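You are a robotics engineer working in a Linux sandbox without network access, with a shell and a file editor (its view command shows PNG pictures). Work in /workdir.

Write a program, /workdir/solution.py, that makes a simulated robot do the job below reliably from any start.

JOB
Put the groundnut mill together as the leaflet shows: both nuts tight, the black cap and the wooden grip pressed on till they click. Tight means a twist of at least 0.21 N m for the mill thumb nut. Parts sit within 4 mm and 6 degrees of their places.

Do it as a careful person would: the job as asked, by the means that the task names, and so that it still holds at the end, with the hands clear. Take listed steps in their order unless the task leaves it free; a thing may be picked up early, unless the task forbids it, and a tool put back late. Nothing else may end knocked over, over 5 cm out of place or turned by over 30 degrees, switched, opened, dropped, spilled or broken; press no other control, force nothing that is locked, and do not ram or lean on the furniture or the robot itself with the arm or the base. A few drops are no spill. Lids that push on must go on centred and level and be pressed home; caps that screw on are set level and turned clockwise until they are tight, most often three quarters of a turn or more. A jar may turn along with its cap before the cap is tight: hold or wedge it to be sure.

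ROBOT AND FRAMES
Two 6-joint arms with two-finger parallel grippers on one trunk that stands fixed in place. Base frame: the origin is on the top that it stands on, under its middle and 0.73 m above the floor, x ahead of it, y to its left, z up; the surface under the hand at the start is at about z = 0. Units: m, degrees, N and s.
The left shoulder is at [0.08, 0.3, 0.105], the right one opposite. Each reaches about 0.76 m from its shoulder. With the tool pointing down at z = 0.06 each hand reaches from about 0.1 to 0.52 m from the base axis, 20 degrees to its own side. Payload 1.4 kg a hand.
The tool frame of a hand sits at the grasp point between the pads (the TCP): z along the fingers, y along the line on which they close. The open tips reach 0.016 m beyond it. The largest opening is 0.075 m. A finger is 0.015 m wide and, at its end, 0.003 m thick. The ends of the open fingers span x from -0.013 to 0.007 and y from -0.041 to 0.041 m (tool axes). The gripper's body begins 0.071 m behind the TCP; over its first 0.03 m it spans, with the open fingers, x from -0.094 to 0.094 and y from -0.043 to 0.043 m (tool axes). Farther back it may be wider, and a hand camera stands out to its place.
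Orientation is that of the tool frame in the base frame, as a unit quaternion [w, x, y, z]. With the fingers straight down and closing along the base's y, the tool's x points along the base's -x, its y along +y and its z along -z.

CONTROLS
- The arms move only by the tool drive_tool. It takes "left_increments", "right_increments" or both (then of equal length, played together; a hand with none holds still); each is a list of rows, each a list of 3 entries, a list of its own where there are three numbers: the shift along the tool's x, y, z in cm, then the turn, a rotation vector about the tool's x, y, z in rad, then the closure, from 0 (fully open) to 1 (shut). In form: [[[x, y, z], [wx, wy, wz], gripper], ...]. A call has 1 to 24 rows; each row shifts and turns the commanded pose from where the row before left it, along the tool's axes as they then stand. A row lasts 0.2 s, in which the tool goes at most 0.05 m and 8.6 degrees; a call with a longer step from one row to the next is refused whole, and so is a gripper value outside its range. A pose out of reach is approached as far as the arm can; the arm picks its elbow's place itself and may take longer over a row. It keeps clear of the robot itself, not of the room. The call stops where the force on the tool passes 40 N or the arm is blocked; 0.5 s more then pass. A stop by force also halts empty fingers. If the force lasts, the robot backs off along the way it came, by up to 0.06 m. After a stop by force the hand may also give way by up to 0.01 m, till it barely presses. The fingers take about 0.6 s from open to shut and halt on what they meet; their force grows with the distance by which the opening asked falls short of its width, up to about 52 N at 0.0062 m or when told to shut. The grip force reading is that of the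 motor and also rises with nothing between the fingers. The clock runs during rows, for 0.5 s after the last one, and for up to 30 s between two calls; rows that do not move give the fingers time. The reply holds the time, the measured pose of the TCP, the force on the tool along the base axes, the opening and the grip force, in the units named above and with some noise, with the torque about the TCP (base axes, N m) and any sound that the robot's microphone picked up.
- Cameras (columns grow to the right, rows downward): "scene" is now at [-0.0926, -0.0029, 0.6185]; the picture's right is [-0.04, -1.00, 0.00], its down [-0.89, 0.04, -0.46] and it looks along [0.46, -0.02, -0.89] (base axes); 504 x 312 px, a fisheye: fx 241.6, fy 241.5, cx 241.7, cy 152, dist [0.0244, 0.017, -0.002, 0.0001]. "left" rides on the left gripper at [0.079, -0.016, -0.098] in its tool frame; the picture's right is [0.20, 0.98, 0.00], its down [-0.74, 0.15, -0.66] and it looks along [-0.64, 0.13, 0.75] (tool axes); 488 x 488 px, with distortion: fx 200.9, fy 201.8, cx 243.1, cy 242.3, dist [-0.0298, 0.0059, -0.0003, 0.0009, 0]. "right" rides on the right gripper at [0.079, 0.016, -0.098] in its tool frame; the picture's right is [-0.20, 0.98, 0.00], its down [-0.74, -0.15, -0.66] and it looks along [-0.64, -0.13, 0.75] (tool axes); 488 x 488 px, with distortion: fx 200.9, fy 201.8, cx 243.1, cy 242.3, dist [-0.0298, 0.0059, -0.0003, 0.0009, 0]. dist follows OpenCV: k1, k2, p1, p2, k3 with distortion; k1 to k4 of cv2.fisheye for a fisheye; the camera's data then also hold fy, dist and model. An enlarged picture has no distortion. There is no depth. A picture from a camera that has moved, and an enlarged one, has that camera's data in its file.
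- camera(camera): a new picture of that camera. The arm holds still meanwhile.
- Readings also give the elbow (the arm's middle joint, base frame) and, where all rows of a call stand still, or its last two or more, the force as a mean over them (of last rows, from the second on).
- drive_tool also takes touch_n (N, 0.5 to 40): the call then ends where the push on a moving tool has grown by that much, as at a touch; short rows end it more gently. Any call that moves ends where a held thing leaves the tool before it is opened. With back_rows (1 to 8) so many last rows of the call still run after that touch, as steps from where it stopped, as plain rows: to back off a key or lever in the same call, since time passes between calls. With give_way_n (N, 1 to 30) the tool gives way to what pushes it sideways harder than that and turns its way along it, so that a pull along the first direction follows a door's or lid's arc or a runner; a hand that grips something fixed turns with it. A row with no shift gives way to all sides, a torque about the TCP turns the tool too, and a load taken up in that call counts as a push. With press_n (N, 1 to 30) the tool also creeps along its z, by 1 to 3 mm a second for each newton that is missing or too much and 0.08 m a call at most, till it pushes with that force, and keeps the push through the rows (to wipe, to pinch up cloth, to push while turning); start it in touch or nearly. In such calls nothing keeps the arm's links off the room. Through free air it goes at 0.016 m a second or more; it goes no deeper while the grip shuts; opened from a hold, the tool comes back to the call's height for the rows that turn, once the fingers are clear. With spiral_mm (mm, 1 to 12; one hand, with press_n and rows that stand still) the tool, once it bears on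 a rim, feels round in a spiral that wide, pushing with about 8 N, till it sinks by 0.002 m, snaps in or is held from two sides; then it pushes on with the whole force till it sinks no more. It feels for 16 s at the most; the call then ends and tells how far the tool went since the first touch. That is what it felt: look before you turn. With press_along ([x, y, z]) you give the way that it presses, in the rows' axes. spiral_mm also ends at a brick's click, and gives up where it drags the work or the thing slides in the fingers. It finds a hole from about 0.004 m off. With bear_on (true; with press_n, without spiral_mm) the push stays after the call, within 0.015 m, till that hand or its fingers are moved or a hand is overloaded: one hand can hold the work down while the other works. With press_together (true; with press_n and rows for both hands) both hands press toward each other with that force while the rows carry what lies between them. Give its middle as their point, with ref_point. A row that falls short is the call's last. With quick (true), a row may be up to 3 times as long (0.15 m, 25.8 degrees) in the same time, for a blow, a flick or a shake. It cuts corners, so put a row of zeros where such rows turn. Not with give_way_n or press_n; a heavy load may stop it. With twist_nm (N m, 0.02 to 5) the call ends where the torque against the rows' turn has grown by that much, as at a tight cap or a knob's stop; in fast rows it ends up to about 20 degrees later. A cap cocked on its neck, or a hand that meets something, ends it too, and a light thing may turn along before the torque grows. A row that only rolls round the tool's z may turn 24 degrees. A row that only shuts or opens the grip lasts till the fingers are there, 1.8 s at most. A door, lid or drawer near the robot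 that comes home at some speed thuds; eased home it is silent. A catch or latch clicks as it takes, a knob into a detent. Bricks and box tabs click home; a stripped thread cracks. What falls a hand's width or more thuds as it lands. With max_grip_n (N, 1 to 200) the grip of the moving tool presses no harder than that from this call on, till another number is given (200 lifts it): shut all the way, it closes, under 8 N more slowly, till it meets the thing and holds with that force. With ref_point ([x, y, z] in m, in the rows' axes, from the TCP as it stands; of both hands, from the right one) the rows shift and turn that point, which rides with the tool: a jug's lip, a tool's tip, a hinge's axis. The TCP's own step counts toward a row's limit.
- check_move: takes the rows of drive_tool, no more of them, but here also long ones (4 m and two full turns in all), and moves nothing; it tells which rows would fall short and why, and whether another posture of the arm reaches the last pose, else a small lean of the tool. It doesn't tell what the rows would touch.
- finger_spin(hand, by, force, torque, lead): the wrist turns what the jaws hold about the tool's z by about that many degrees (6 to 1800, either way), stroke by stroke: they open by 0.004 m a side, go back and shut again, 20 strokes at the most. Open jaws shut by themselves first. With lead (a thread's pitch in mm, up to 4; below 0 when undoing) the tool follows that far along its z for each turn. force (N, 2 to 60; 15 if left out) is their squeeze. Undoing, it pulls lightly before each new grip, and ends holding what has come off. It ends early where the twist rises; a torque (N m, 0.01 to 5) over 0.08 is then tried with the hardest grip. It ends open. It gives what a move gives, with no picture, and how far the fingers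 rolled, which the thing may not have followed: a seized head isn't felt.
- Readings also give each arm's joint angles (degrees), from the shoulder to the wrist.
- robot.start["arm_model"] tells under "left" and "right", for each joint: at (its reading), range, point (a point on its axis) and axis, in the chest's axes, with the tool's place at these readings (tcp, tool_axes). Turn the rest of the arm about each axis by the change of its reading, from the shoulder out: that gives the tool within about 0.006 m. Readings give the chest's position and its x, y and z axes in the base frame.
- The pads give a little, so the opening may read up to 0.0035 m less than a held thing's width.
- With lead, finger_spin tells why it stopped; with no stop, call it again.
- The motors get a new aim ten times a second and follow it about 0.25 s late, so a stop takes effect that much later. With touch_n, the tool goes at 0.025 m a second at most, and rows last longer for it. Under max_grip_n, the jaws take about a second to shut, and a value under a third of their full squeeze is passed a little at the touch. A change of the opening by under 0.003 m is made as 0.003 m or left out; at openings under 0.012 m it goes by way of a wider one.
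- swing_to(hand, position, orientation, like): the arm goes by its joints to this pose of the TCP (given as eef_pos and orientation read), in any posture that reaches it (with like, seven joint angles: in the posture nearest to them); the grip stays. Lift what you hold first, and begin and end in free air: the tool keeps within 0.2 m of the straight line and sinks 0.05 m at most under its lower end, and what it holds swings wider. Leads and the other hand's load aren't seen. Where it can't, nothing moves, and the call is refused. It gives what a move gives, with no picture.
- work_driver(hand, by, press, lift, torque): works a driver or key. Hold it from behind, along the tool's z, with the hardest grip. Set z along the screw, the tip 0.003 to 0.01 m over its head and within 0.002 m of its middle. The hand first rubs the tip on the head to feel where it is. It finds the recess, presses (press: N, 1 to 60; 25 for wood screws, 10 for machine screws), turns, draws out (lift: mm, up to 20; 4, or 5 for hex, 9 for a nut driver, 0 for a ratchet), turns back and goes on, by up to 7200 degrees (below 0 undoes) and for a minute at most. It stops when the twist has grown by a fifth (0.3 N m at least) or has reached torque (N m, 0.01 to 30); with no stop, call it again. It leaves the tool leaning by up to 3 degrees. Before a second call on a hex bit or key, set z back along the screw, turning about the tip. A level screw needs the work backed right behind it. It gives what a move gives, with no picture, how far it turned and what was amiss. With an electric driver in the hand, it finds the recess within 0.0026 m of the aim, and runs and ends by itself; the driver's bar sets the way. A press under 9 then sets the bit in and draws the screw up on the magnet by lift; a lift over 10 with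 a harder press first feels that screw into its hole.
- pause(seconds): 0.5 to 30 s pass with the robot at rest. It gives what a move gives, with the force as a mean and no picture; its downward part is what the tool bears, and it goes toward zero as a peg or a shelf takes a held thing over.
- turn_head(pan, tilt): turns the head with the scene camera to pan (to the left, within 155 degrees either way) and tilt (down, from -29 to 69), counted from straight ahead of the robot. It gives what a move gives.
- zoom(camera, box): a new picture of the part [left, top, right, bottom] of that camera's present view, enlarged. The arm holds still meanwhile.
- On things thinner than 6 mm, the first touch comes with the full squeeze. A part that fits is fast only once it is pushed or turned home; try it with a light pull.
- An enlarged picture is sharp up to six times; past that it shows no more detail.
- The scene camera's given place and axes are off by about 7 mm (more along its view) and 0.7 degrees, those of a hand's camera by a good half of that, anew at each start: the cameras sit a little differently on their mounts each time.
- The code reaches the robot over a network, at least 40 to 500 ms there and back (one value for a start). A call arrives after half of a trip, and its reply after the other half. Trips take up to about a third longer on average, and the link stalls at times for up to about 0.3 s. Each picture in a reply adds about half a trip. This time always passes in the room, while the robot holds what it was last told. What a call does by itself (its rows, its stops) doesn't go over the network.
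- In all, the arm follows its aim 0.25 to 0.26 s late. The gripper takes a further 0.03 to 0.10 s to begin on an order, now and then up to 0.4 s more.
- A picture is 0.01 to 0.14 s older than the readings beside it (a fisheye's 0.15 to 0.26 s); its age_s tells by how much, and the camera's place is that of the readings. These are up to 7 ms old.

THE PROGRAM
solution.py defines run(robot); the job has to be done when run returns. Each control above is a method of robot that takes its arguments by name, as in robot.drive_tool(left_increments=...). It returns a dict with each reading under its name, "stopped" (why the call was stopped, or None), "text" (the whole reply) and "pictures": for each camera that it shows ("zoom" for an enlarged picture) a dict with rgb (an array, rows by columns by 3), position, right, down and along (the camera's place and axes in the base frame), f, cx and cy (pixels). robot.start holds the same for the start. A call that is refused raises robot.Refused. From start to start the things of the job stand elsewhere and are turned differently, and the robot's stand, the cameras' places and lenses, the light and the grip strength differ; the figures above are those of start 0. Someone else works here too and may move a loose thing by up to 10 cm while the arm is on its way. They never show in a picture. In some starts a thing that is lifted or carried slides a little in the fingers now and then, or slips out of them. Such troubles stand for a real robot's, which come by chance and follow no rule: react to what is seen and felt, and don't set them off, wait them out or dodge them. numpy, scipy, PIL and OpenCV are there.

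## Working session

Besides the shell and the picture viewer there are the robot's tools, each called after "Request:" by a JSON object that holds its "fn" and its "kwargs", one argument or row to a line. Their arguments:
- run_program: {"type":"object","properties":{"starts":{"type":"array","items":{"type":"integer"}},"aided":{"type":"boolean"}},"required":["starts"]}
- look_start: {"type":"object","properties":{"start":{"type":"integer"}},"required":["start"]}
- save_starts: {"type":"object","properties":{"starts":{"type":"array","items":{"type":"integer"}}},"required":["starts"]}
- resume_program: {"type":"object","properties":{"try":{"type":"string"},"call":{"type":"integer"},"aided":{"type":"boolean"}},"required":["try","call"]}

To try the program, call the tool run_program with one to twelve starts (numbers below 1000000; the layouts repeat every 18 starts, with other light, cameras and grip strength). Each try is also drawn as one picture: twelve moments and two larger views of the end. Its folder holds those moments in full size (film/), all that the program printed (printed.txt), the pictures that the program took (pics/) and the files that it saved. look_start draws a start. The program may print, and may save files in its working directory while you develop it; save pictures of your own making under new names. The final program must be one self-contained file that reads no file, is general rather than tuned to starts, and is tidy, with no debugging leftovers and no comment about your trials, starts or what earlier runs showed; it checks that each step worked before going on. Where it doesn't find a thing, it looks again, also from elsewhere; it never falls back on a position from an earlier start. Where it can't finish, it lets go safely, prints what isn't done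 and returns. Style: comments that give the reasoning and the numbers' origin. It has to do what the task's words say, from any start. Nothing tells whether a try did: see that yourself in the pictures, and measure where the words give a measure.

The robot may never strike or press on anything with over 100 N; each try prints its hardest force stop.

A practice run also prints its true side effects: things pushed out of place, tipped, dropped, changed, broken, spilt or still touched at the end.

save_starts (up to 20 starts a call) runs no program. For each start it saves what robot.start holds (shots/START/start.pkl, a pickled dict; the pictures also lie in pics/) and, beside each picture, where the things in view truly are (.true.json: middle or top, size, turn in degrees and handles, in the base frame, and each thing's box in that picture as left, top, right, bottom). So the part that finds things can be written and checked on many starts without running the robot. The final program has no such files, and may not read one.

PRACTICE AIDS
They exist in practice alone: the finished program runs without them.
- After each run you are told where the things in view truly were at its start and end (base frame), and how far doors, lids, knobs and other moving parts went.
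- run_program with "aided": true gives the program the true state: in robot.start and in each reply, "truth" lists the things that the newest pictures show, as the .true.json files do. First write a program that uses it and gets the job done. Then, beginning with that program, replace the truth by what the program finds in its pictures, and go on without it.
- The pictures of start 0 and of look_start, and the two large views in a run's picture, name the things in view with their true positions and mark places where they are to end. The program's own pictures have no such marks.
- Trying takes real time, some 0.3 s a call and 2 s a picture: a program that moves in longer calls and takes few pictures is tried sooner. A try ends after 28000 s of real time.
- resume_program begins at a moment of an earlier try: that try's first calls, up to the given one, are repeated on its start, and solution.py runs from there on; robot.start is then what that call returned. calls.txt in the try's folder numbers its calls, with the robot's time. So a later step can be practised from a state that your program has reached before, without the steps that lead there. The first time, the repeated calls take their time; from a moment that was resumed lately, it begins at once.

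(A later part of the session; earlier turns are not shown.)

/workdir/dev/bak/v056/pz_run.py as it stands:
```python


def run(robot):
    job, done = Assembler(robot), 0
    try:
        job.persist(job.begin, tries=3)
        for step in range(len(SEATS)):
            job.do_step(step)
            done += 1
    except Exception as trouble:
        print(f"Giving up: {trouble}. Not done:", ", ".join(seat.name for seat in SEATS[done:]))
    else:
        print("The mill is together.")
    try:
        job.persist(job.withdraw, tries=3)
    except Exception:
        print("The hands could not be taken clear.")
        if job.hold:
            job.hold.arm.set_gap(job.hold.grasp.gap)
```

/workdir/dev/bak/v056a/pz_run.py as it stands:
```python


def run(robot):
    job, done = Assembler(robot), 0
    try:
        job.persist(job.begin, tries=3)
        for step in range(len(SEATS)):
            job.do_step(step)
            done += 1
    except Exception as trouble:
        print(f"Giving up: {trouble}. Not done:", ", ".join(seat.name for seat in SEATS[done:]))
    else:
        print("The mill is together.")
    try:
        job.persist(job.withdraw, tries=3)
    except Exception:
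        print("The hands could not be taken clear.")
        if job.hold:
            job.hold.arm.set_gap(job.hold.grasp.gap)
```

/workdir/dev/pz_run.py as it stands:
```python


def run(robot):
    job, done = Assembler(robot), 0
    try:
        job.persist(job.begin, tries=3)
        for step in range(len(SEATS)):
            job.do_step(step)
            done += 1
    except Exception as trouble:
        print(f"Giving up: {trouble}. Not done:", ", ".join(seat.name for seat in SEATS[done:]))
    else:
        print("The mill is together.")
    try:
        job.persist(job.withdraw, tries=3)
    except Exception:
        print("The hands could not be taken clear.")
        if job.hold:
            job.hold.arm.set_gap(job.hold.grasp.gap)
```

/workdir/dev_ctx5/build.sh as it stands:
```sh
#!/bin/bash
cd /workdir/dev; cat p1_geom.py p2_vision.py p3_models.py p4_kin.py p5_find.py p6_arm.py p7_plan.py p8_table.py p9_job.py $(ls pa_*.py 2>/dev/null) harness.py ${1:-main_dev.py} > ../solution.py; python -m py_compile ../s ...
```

View /tmp/m.png

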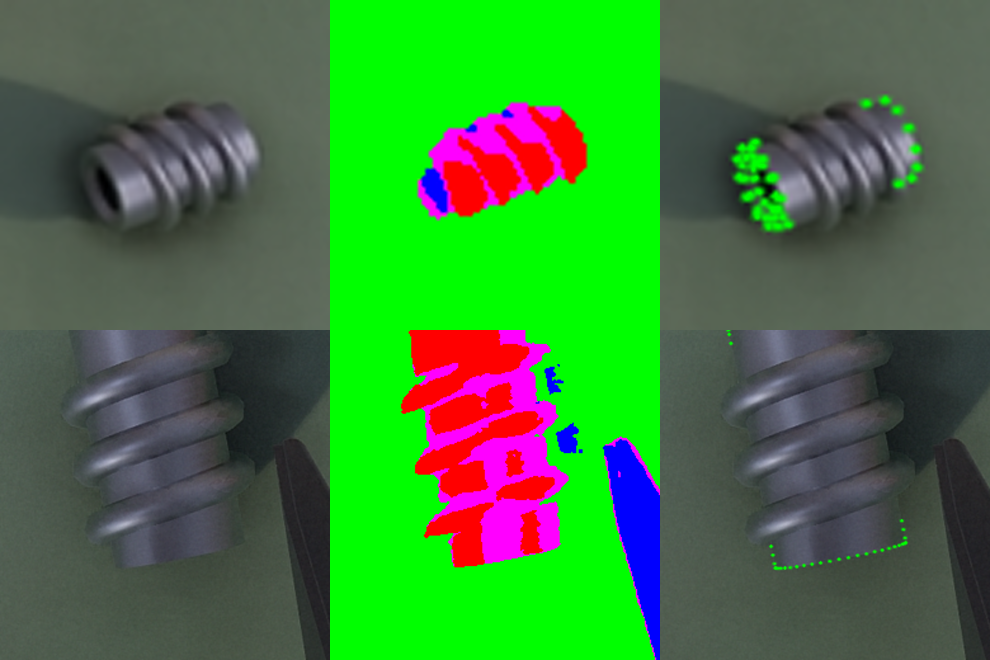

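```bash
cd /workdir/dev; W=190 ./lg 056_start200 168 275 'get_bearings|travel|   sag|learn|reconsider|TRUTH|see_lean|second_eye' | head -80; grep -n "SURVEY" ../runs/056_start205/log.txt | cut -c1-50
```

```text
[168] drive l 1 [404. 242.8 66.6] F [-1 0 -3] M [-0.09 -0.06 -0.02] o 30.8 g 0 
[169] drive l 1 [404.2 243.5 66.8] F [ 0 0 -1] M [-0.02 -0.02 0.03] o 0.0 g 43 
[170] DROPPED worm [367, 231, 12] yaw -77 tilt 90
[170] TROUBLE the worm has slipped out of the fingers 
[171] drive l 1 [404.2 243.2 67.1] F [ 4 0 -1] M [ 0. -0.03 0.01] o 12.1 g 0 
[173] drive l 21 [298.8 300.6 542.3] F [ 1 2 -2] M [ 0.07 0.05 -0.02] o 12.1 g 0 
[179] SURVEY [404.14 71.24] [('holder', [471, -208]), ('hopper', [228, 262]), ('crank', [519, 36]), ('bridge', [245, 109]), ('nut', [483, 224]), ('nut', [301, -36]), ('grip', [92, -136]), ('
[179] === TAKE worm left merit 0.37 at [365.55 233.01 12.09] head 16 tilt 0 -> head 30 tilt 0 pt [ 0. 0. 22.] twist 0 skew 0 [214.72 -1.5 ]
[180] drive l 24 [370.6 230.3 83.8] F [-1 1 2] M [ 0.02 -0.05 -0.1 ] o 12.1 g 0 
[181] drive l 4 [355.6 229. 67.5] F [-3 1 1] M [ 0.04 -0.05 -0.08] o 12.1 g 0 
[182] drive l 1 [355.3 228.8 67.6] F [-1 0 0] M [ 0.04 -0.04 -0.07] o 42.0 g 0 
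[183] sight worm sup 0.74 d [-2.67 -2.28 0.38] r [-0.04 0.2 -3.87]
[185] drive l 3 [364.9 232. 49.3] F [0 0 2] M [0.06 0.02 0.09] o 42.0 g 0 
[186] drive l 2 [356.1 232.6 49.2] F [-6 1 -2] M [ 0.01 -0.06 -0.03] o 42.0 g 0 
[187] drive l 2 [357.9 232.3 48.8] F [-6 1 -1] M [ 0.02 0. -0.09] o 42.0 g 0 
[188] drive l 2 [362.3 232.1 48.8] F [-6 0 0] M [ 0.03 0. -0.02] o 42.0 g 0 
[189] sight worm sup 0.76 d [0.57 0.95 0.08] r [-0.02 0.07 0.4 ]
[190] drive l 12 {'touch_n': 10} [364.4 232.2 17. ] F [7 0 3] M [ 0.1 0.04 -0.09] o 42.0 g 0 9 (left hand): the force on the tool changed by as much as was asked 
[191] drive l 3 {'touch_n': 25} [361. 233.4 26.8] F [ 0 0 -3] M [-0.03 -0.03 0. ] o 42.0 g 0 
[192] sight worm sup 0.80 d [ 0.03 -0.16 -2.81] r [-0.01 0.03 -0.23]
[193] drive l 2 [361.9 232.1 24.3] F [-5 1 0] M [-0.04 -0.05 -0.07] o 42.0 g 0 
[194] drive l 2 [361.7 232.2 22.7] F [-2 0 2] M [ 0. 0.01 -0.05] o 42.0 g 0 
[195] drive l 1 [361.8 232.8 22.1] F [-6 0 0] M [-0.06 -0.04 -0.03] o 22.4 g 56 
[196] drive l 7 [361.8 232.8 78.3] F [ 0 0 -4] M [-0.01 -0.02 -0.05] o 22.4 g 56 
[197] see_hold worm sup 0.73 d [0.17 0.43 0.23] r [0. 0.05 0. ]
[198] drive l 24 [279.1 92.1 136. ] F [-2 2 -1] M [ 0.07 0.01 -0.04] o 22.4 g 56 
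[199] drive l 13 [203.4 -8. 57.1] F [-3 6 -2] M [ 0. -0.03 -0.06] o 22.4 g 55 
[200] see_hold worm sup 0.79 d [0.26 0.44 0.08] r [-0. 0.06 0.02]
[201] drive l 3 [200.1 -1.3 42.5] F [ 1 -1 2] M [ 0.06 -0.02 0.06] o 22.4 g 56 
[202] drive l 6 {'touch_n': 20} [198.4 -2. 22.9] F [ 3 -1 12] M [ 0.14 -0.39 -0.1 ] o 22.4 g 56 
[203] drive l 1 [200. -2.9 19.7] F [-2 4 0] M [ 0.02 -0.04 -0.04] o 42.5 g 0 
[204] drive l 5 [197.3 0.7 55.2] F [ 1 -1 -2] M [ 0.03 -0.07 -0.07] o 42.5 g 0 
[204] === TAKE worm left merit 0.18 at [200. -10. 11.96] head -150 tilt 32 -> head -90 tilt 58 pt [ 0. 0. 22.] twist 0 skew 0 SEAT
[205] drive l 24 [182.5 42.9 50.8] F [-1 5 0] M [-0.06 0.02 0.09] o 42.5 g 0 
[206] drive l 21 [202.4 0.5 66.5] F [0 1 1] M [-0.05 0.06 0.1 ] o 42.5 g 0 
[207] sight worm sup 0.56 d [ 0.52 -4.86 -9.74] r [ 0.02 -0.04 0.55]
[208] drive l 5 [200. -3.6 32.3] F [0 1 3] M [ 0.05 0. -0.08] o 42.5 g 0 
[209] sight worm sup 0.46 d [-0.58 -0.51 -0.69] r [-0.02 0.03 1.09]
[209] sight worm sup 0.47 d [-1.15 0.33 -1.58] r [-0.14 0.18 7.22]
[209] sight worm sup 0.48 d [-0.93 -0.43 -0.9 ] r [-0. 0. -0.41]
[209] sight worm sup 0.43 d [-1.12 0.43 -0.75] r [-0.02 0.04 9. ]
[209] sight worm sup 0.37 d [ 0.53 -1.61 -0.54] r [ 0.01 -0.01 0.96]
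[210] drive l 12 {'touch_n': 10} [200.2 -2.6 18.6] F [-3 -4 2] M [ 0.04 0. -0.02] o 42.5 g 0 6 (left hand): the force on the tool changed by as much as was asked 
[210] TROUBLE the fingertips do not find the table 
[211] drive l 11 [201.9 0.5 117.2] F [-1 -1 -2] M [-0.06 -0.05 -0.03] o 42.5 g 0 
[212] === TAKE worm left merit 0.01 at [200. -10. 11.96] head -148 tilt 32 -> head -90 tilt 58 pt [ 0. 0. 22.] twist 0 skew 0 SEAT
[213] drive l 24 [168.7 -36.6 82.2] F [-2 4 0] M [-0.05 0.07 0.05] o 42.5 g 0 
[214] drive l 17 [198.1 -0.1 64.8] F [0 3 0] M [-0.09 0.07 0.07] o 42.5 g 0 
[215] sight worm sup 0.59 d [ 1.11 -4.3 -10.99] r [-0.02 0.03 -0.49]
[216] drive l 5 [199.9 -5.8 30.6] F [0 0 3] M [0.02 0.06 0.12] o 42.5 g 0 
[217] sight worm sup 0.45 d [-0.7 -0.78 0.81] r [-0. 0.01 0.33]
[217] sight worm sup 0.36 d [-0.85 -0.24 -0. ] r [ 0. -0. 2.56]
[217] sight worm sup 0.45 d [-1.05 -0.73 1.1 ] r [ 0.01 -0.03 -0.35]
[217] sight worm sup 0.40 d [-1.67 0.59 -0.15] r [-0.01 0.03 6.34]
[217] sight worm sup 0.42 d [-0.21 -0.61 0.29] r [ 0.01 -0.01 0.99]
[218] drive l 12 {'touch_n': 10} [201.1 -4.2 18.8] F [-2 1 2] M [ 0.01 0.02 -0.02] o 42.5 g 0 6 (left hand): the force on the tool changed by as much as was asked 
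[218] TROUBLE the fingertips do not find the table 
[219] drive l 11 [203.5 -3.4 116.8] F [-1 -1 -3] M [-0.04 -0.06 -0.02] o 42.5 g 0 
[220] === TAKE worm left merit -0.06 at [200. -10. 11.96] head -149 tilt 32 -> head -90 tilt 58 pt [ 0. 0. 22.] twist 0 skew 0 SEAT
[221] drive l 24 [167.4 -38. 80.9] F [ 0 5 -1] M [-0.05 0. 0.06] o 42.5 g 0 
[222] drive l 17 [196.4 -2. 65.2] F [1 2 1] M [-0.07 0.05 0.1 ] o 42.5 g 0 
[223] sight worm sup 0.61 d [ 1.23 -4.26 -10.83] r [ 0.01 -0.01 -0.96]
[224] drive l 5 [200.7 -4.5 31.4] F [-2 0 3] M [-0.01 0.06 0.1 ] o 42.5 g 0 
[225] sight worm sup 0.46 d [0.68 0.07 0.93] r [-0.01 0.02 1.39]
[225] sight worm sup 0.37 d [0.55 0.65 0.15] r [-0.01 0.02 3.39]
[225] sight worm sup 0.47 d [ 0.39 -0.08 0.84] r [ 0.01 -0.01 0.74]
[225] sight worm sup 0.41 d [-0.19 1.28 -0.08] r [-0.01 0.01 7.49]
[225] sight worm sup 0.45 d [ 1. -0.35 0.93] r [-0.01 0.01 -8.36]
[226] drive l 12 {'touch_n': 10} [201.4 -3.4 18.8] F [-4 -2 1] M [-0.01 0.02 0.02] o 42.5 g 0 6 (left hand): the force on the tool changed by as much as was asked 
[226] TROUBLE the fingertips do not find the table 
[227] drive l 11 [203.6 -1.8 116.4] F [ 0 -2 -2] M [-0.05 -0.07 -0.07] o 42.5 g 0 
[228] === TAKE worm right merit 0.77 at [200. -10. 11.96] head 32 tilt 20 -> head 120 tilt 20 pt [ 0. 0. 22.] twist 0 skew 0 [191.5 4.72]
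[229] drive l 24 [379.5 199.5 378.1] F [ 1 -1 4] M [0.1 0.09 0.04] o 42.5 g 0 
[230] drive l 12 [294.5 304.4 528.9] F [ 0 1 -2] M [0.02 0.08 0.02] o 42.5 g 0 
[231] drive r 24 [187.8 6.5 87.9] F [1 0 2] M [ 0.08 -0.01 0.08] o 40.3 g 0 
[232] drive r 3 [178.5 5.6 79.1] F [-1 -2 1] M [0.05 0.02 0.06] o 40.3 g 0 
[233] drive r 1 [177.8 6. 79.5] F [2 1 2] M [0.08 0.01 0.07] o 43.1 g 0 
[234] sight worm sup 0.79 d [-4.82 2.48 1.67] r [ 0.08 -0.14 -1.32]
[235] drive r 3 [180.3 9.7 62.5] F [ 1 -1 3] M [-0.04 0.07 0.04] o 43.1 g 0 
[236] drive r 2 [178.3 6.4 59.5] F [2 6 0] M [-0.02 0.06 0.09] o 43.1 g 0 
19:[14] SURVEY [410.46  86.39] [('holder', [535, -
520:[202] SURVEY [413.83  72.02] [('holder', [539,
804:[292] SURVEY [413.83  72.02] [('holder', [539,
1107:[380] SURVEY [413.83  72.02] [('holder', [539
1763:[669] SURVEY [413.83  72.02] [('holder', [539
1934:[732] SURVEY [413.83  72.02] [('holder', [539
1984:[754] SURVEY [405.58  76.46] [('holder', [539
2209:[844] SURVEY [405.58  76.46] [('holder', [539
```

```bash
cd /workdir/dev; grep -h "second_eye stand\|=== TAKE\|TROUBLE\|LOWERED\|FORK\|SWIVEL" ../runs/056_start205/log.txt | sed 's/  */ /g' | cut -c1-130 | awk '/second_eye/{ if ($0!=p && (++k%3==0)) print; next} {print}' | sed -n 1,200p | awk -F'[][]' '$2>270' | head -90
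```

```text
[282] TROUBLE the bridge has slipped out of the fingers 
[292] === TAKE bridge left merit 0.48 at [179.12 99.17 6.99] head -136 tilt 39 -> head -66 tilt 39 pt [0. 0. 8.] twist 0 skew 0 SE
[325] second_eye stand sup 0.65 d [ 0.83 0.1 -0.09] r [ 0.07 0.06 -0.03]
[339] LOWERED True -1.4
[343] === TAKE nut right merit 1.37 at [ 595.15 -267.72 9.49] head -0 tilt 28 -> head 60 tilt 28 pt [ 0. 0. 13.] twist 0 skew 0 [2
[363] TROUBLE the nut has slipped out of the fingers 
[365] === TAKE nut left merit 0.98 at [ 257.35 -121.77 9.5 ] head -70 tilt 28 -> head -30 tilt 28 pt [ 0. 0. 13.] twist 0 skew 0 S
[371] TROUBLE the nut is not where it was 
[380] === TAKE nut right merit 1.37 at [ 589.49 -268.91 9.49] head 0 tilt 28 -> head 60 tilt 28 pt [ 0. 0. 13.] twist 0 skew 0 [26
[401] === TAKE nut left merit 0.98 at [260. 20. 9.5] head -60 tilt 28 -> head -30 tilt 28 pt [ 0. 0. 13.] twist 0 skew 0 SEAT
[426] second_eye stand sup 0.64 d [ 0.77 0.14 -0.05] r [ 0.05 0.07 -0.03]
[428] LOWERED True -0.7
[432] SWIVEL left 98 30
[512] === TAKE nut left merit 0.95 at [291.88 -63.62 9.5 ] head -60 tilt 34 -> head -40 tilt 34 pt [ 0. 0. 13.] twist 0 skew 0 SEA
[539] second_eye stand sup 0.67 d [0.47 0.13 0.12] r [ 0.06 0.04 -0.02]
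[541] LOWERED True -1.1
[545] SWIVEL right 70 30
[647] === TAKE collar right merit 0.33 at [469.47 -93.09 15. ] head 10 tilt 43 -> head 50 tilt 43 pt [ 0. 0. 19.] twist 0 skew 0 S
[660] TROUBLE the collar has slipped out of the fingers 
[669] === TAKE collar right merit 0.41 at [466.93 -95.7 15.01] head 10 tilt 43 -> head 50 tilt 43 pt [ 0. 0. 19.] twist 0 skew 0 S
[699] second_eye stand sup 0.68 d [ 0.66 0.22 -0.07] r [ 0.05 0.03 -0.03]
[704] LOWERED True -1.8
[709] === TAKE crank left merit 0.81 at [536.4 158.68 20.49] head -60 tilt 39 -> head -60 tilt 39 pt [30. 0. 7.] twist 0 skew 0 SE
[723] TROUBLE the crank has slipped out of the fingers 
[732] === TAKE crank left merit 0.81 at [559.87 198.69 20.5 ] head -3 tilt 39 -> head -60 tilt 39 pt [30. 0. 7.] twist 0 skew 0 SE
[744] TROUBLE the fingers closed to 0 mm on the crank 
[759] === TAKE crank left merit 1.14 at [531.28 158.79 20.56] head -67 tilt 28 -> head -0 tilt 28 pt [55. 0. 7.] twist 0 skew 0 [2
[781] === TAKE crank left merit 0.81 at [260. -10. 20.5] head -0 tilt 39 -> head -54 tilt 39 pt [30. 0. 7.] twist 0 skew 0 SEAT
[806] second_eye stand sup 0.74 d [-0.22 -0.26 0.35] r [ 0.08 0.03 -0.03]
[814] LOWERED True -1.0
[819] === TAKE cap left merit 0.79 at [ 299.75 -242.78 10.01] head -60 tilt 43 -> head -64 tilt 43 pt [ 0. 0. 11.] twist 0 skew 0 
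[834] TROUBLE the cap has slipped out of the fingers 
[844] === TAKE cap left merit 0.79 at [ 295.11 -239.05 10. ] head -60 tilt 43 -> head -64 tilt 43 pt [ 0. 0. 11.] twist 0 skew 0 S
[865] second_eye stand sup 0.74 d [-0.27 -0.26 0.35] r [ 0.09 0.04 -0.03]
[876] LOWERED True 0.0
[889] FORK left 9 astray 30 head -60 tilt 54
[916] === TAKE grip right merit 0.77 at [ 351.13 -188.06 13.56] head 36 tilt 3 -> head -14 tilt 90 pt [ 0. 0. 20.] twist 0 skew 0 
[946] second_eye stand sup 0.57 d [-0.63 -0.43 0.71] r [ 0.1 0.04 -0.06]
[966] second_eye stand sup 0.44 d [-0.12 -0.27 0.35] r [ 0.08 0.02 -0.03]
[986] second_eye stand sup 0.42 d [-0.73 -0.5 0.86] r [ 0.09 0.02 -0.03]
[991] LOWERED True -3.7
```

```bash
cd /workdir/dev; W=190 ./lg 056_start205 722 760 'get_bearings|travel|   sag|learn|TRUTH|see_lean' | head -70;  W=190 ./lg 056_start205 940 1000 '  drive|get_bearings|travel|   sag|learn|TRUTH|see_lean|see_peg|see_hold|second' | head -50; ./pic 056_start205 370 4 f073[0-9]_sight f073[0-9]_rec f074[0-9]_sight
```

```text
[722] drive l 1 [511.8 179.3 63.6] F [ 2 0 -1] M [-0.07 -0.05 -0.03] o 0.0 g 40 
[723] DROPPED crank [521, 157, 21] yaw -68 tilt 0
[723] TROUBLE the crank has slipped out of the fingers 
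[724] drive l 1 [511.5 179.8 63.4] F [ 8 -1 0] M [-0.03 -0.01 0. ] o 11.9 g 0 
[726] drive l 23 [295.4 294. 542. ] F [ 0 2 -2] M [ 0.06 0.09 -0.05] o 11.9 g 0 
[732] SURVEY [413.83 72.02] [('holder', [539, -113]), ('grip', [351, -188]), ('cap', [300, -243]), ('crank', [560, 199])]
[732] === TAKE crank left merit 0.81 at [559.87 198.69 20.5 ] head -3 tilt 39 -> head -60 tilt 39 pt [30. 0. 7.] twist 0 skew 0 SEAT
[733] drive l 24 [523.5 212.6 52.4] F [-7 2 -1] M [0.04 0.11 0.09] o 11.9 g 0 
[734] drive l 2 [528.4 212.3 48.2] F [-6 1 0] M [0.06 0.11 0.1 ] o 11.9 g 0 
[735] drive l 1 [529.3 212.3 48.5] F [-5 0 1] M [0.03 0.11 0.07] o 31.9 g 0 
[736] sight crank sup 0.37 d [-5.03 -7.54 3.13] r [-0.38 0.17 -4.35]
[736] sight crank sup 0.31 d [-4.49 -2.03 2.68] r [-0.36 -1.85 0.84]
[736] sight crank sup 0.35 d [-4.55 -2.26 3.35] r [-0.28 2.36 0.5 ]
[736] sight crank sup 0.35 d [ -6.84 -14.9 3.15] r [-0.35 0.22 -3.79]
[736] sight crank sup 0.35 d [-5.37 8.68 3.36] r [-0.13 -0.06 3.19]
[737] reconsider crank sup 0.35 d [ 0.34 -0.56 -0.42] r [-0.03 0.06 -0.28]
[737] reconsider crank sup 0.34 d [ 3.75 -0.34 -0.39] r [ 0.48 0.14 -2.3 ]
[737] reconsider crank sup 0.28 d [-0.74 -0.13 0.15] r [0.16 0.03 0.18]
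[737] reconsider crank sup 0.23 d [-1.56 -0.88 -1.3 ] r [0.32 0.31 0.82]
[738] drive l 3 [525. 197.4 35.5] F [-2 1 3] M [0.07 0.07 0.09] o 31.9 g 0 
[739] drive l 2 [525.5 199.3 35. ] F [-3 -1 2] M [0.06 0.08 0.1 ] o 31.9 g 0 
[740] sight crank sup 0.37 d [-0.86 -1.19 0.1 ] r [ 0.19 -0.25 -0.47]
[740] sight crank sup 0.25 d [-1.16 -2.7 -1.26] r [ 0.44 -1. -1.74]
[740] sight crank sup 0.36 d [-1.11 -1.2 -0.58] r [ 0.58 2.64 -0.53]
[740] sight crank sup 0.39 d [-2.67 -8.97 -0.18] r [ 0.31 -0.06 -0.3 ]
[740] sight crank sup 0.41 d [-0.54 9.59 0.33] r [ 0.23 -0.42 1.97]
[741] drive l 4 {'touch_n': 25} [524.8 199.2 14.7] F [-4 2 2] M [-0.07 0.12 0. ] o 31.9 g 0 
[742] sight crank sup 0.37 d [-2.02 -9.09 -1.86] r [ 0.57 0.69 -6.8 ]
[742] sight crank sup 0.30 d [-1.99 -9.57 -2.38] r [ 0.69 -1.09 -7.17]
[742] sight crank sup 0.49 d [-1.77 -7.52 -1.95] r [ 0.56 3.01 -5.37]
[742] sight crank sup 0.23 d [ 3.02 -9.84 -5.95] r [1.22 3.51 0.31]
[742] sight crank sup 0.51 d [-0.65 14.1 -0.9 ] r [ 0.31 -0.16 7.28]
[743] drive l 6 [525. 203.8 10.9] F [-7 3 0] M [-0.04 -0.08 -0.09] o 31.9 g 0 
[744] drive l 1 [525.5 203.4 10.9] F [-6 3 0] M [-0.12 -0.05 -0.16] o 0.0 g 42 
[744] TROUBLE the fingers closed to 0 mm on the crank 
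[745] drive l 1 [524.4 203.8 9.9] F [ 5 -1 3] M [-0.06 0.09 -0.08] o 11.9 g 0 
[746] drive l 20 [409. 185.6 161.8] F [ 0 1 -3] M [ 0.06 -0.09 0. ] o 11.9 g 0 
[748] drive l 18 [296. 294.9 539. ] F [ 0 2 -4] M [-0.07 0.15 -0.04] o 11.9 g 0 
[754] SURVEY [405.58 76.46] [('holder', [539, -113]), ('grip', [351, -188]), ('cap', [300, -243])]
[755] drive l 21 [340.5 119.1 248.7] F [-4 4 -6] M [ 0.04 -0.12 -0.01] o 11.9 g 0 
[756] drive l 1 [340.3 118.2 248.5] F [-3 4 -5] M [-0.03 -0.1 -0.01] o 40.0 g 0 
[758] drive l 24 [500.9 305. 106.2] F [-9 -3 -3] M [ 0.08 -0.02 0.08] o 9.9 g 0 
[759] === TAKE crank left merit 1.14 at [531.28 158.79 20.56] head -67 tilt 28 -> head -0 tilt 28 pt [55. 0. 7.] twist 0 skew 0 [213.15 -10. ]
[760] drive l 14 [522.5 157.1 47.9] F [-1 0 2] M [-0.02 0.09 -0.05] o 9.9 g 0 
[946] PEG [ 5. -0.99 -3.23] TRUE [397, 74, 124] yaw -86 tilt 1
[946] OBS grip [ 7.6 -91.69 236.72] lean [0.78 0.4 ] yaw -10.0 TRUE [411, -20, 263] yaw 169 tilt 4
[953] PEG [ 3.51 -1.01 -3.17] TRUE [397, 74, 124] yaw -86 tilt 1
[953] OBS grip [ 12.83 -95.86 234.78] lean [ 2.66 -0.63] yaw -21.1 TRUE [414, -24, 260] yaw 164 tilt 4
[958] PEG [ 2.81 -1.7 -2.47] TRUE [397, 74, 124] yaw -88 tilt 1
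[958] OBS grip [ 12.49 -91.68 233.33] lean [-0.57 0.11] yaw -7.2 TRUE [409, -21, 260] yaw 171 tilt 1
[966] PEG [ 2.26 0.06 -3.65] TRUE [397, 74, 124] yaw -88 tilt 1
[966] OBS grip [ 12.53 -94.57 236.19] lean [0.88 0.46] yaw -15.0 TRUE [407, -23, 262] yaw 163 tilt 2
[974] PEG [ 1.59 -0.8 -2.83] TRUE [397, 74, 124] yaw -88 tilt 1
[974] OBS grip [ 8.83 -93.52 233.57] lean [-0.77 -0.45] yaw -14.7 TRUE [404, -21, 260] yaw 163 tilt 2
[980] PEG [ 0.11 0.87 -4.07] TRUE [397, 74, 124] yaw -88 tilt 1
[980] OBS grip [ 10.55 -95.56 227.67] lean [-0.13 0.39] yaw -14.4 TRUE [404, -22, 252] yaw 163 tilt 1
[986] PEG [ 2.78 -0.48 -3.6 ] TRUE [397, 74, 124] yaw -88 tilt 1
[986] OBS grip [ 9.49 -93.6 221. ] lean [1.33 1.22] yaw -14.2 TRUE [404, -21, 246] yaw 163 tilt 1
[991] OBS grip [ 14.92 -92.94 202.81] lean [-2.58 -0.64] yaw -14.0 TRUE [404, -22, 232] yaw 164 tilt 4
[991] LOWERED True -3.7
[997] see_handle peg sup 0.64 d [-0.3 -0.29 0.1 ] r [ 1.08 0.29 -2.06]
[997] see_handle peg sup 0.64 d [ 1.94 0.74 -0.92] r [ 0.68 -0.37 -3.31]
[997] see_handle peg sup 0.64 d [ 2.12 0.73 -0.97] r [ 0.62 -0.33 2.57]
[997] see_handle peg sup 0.63 d [ 1.8 0.74 -0.87] r [ 0.73 -0.38 -9.2 ]
[997] HANDLE [ 20.61 -74.46 39.79] [ 0.58 3.14 -2.21] [400, 27, 209] yaw -87 tilt 3
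[999] RISE grip -0.1 sup 0.88 TRUE [403, -21, 230] yaw 163 tilt 3
4
```

View /tmp/m.png

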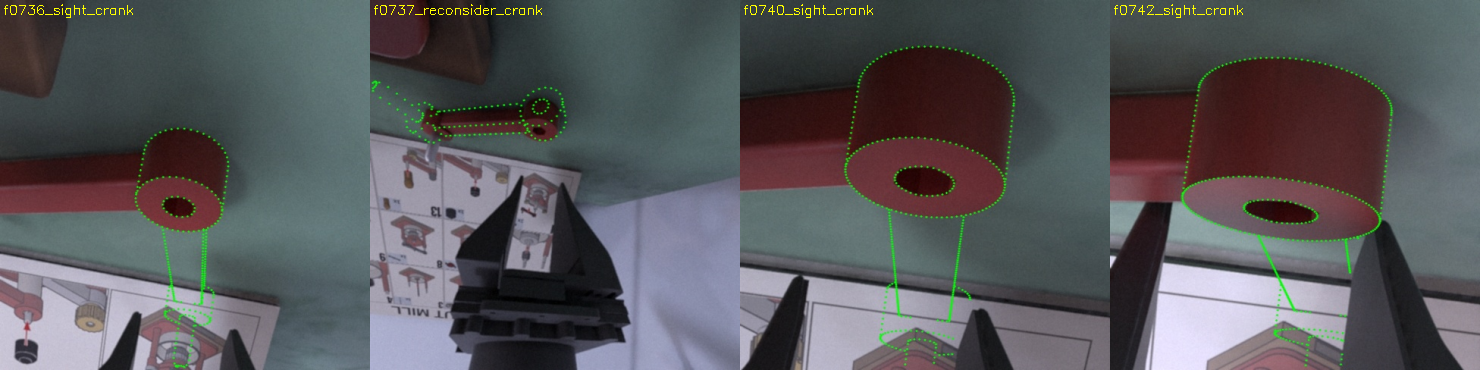

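```bash
cd /workdir/dev; ls; wc -l p*.py; cat build.sh; diff -r bak/v056 . 2>/dev/null | grep -v '^Only' | head
```

```text
bak
build.sh
chain.py
dbg.py
e1.py
e10.py
e11.py
e12.py
e13.py
e14.py
e15.py
e2.py
e3.py
e4.py
e5.py
e6.py
e7.py
e8.py
e9.py
ed.py
err.pkl
exp2.py
exp3.py
expA.py
expB.py
expC.py
explib.py
harness.py
kin0.py
layouts.pkl
layouts_old.pkl
lg
log005.pkl
log006.pkl
main_dev.py
main_drop.py
main_probe.py
main_x.py
models0.py
mont.py
off.py
p1_geom.py
p2_vision.py
p3_models.py
p4_kin.py
p5_find.py
p6_arm.py
p7_plan.py
p8_table.py
p9_plan.py
pa_handle.py
pb_job.py
pf.py
pfit.py
pic
plan17.py
plan_crank.py
plan_hop.py
plan_top.py
probe1.pkl
pz_run.py
s1.py
s10.py
s11.py
s12.py
s2.py
s3.py
s4.py
s5.py
s6.py
s7.py
s8.py
s9.py
slips
stats.py
t1.py
t10.py
t100.py
t101.py
t11.py
t117.py
t118.py
t119.py
t12.py
t120.py
t121.py
t122.py
t123.py
t13.py
t2.py
t20.py
t21.py
t22.py
t23.py
t24.py
t25.py
t3.py
t30.py
t31.py
t32.py
t33.py
t34.py
t35.py
t36.py
t4.py
t40.py
t41.py
t42.py
t43.py
t44.py
t5.py
t50.py
t51.py
t52.py
t53.py
t54.py
t55.py
t56.py
t57.py
t58.py
t59.py
t6.py
t60.py
t61.py
t62.py
t63.py
t7.py
t70.py
t71.py
t72.py
t73.py
t74.py
t75.py
t76.py
t77.py
t78.py
t79.py
t8.py
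t80.py
t81.py
t82.py
t83.py
t84.py
t85.py
t86.py
t87.py
t88.py
t89.py
t9.py
t90.py
t91.py
t92.py
t93.py
t94.py
t95.py
t96.py
t97.py
vw.py
   276 p1_geom.py
   184 p2_vision.py
    96 p3_models.py
    85 p4_kin.py
   136 p5_find.py
   222 p6_arm.py
   260 p7_plan.py
   488 p8_table.py
   228 p9_plan.py
   387 pa_handle.py
   405 pb_job.py
     8 pf.py
    45 pfit.py
    77 plan17.py
    23 plan_crank.py
    31 plan_hop.py
    23 plan_top.py
    19 pz_run.py
  2993 total
#!/bin/bash
cd /workdir/dev
if [ "$1" = final ]; then cat p[1-9]_*.py p[a-b]_*.py pz_run.py > ../solution.py
else cat p[1-9]_*.py p[a-b]_*.py pz_run.py harness.py ${1:-main_dev.py} > ../solution.py; fi
python -m py_compile ../solution.py
```

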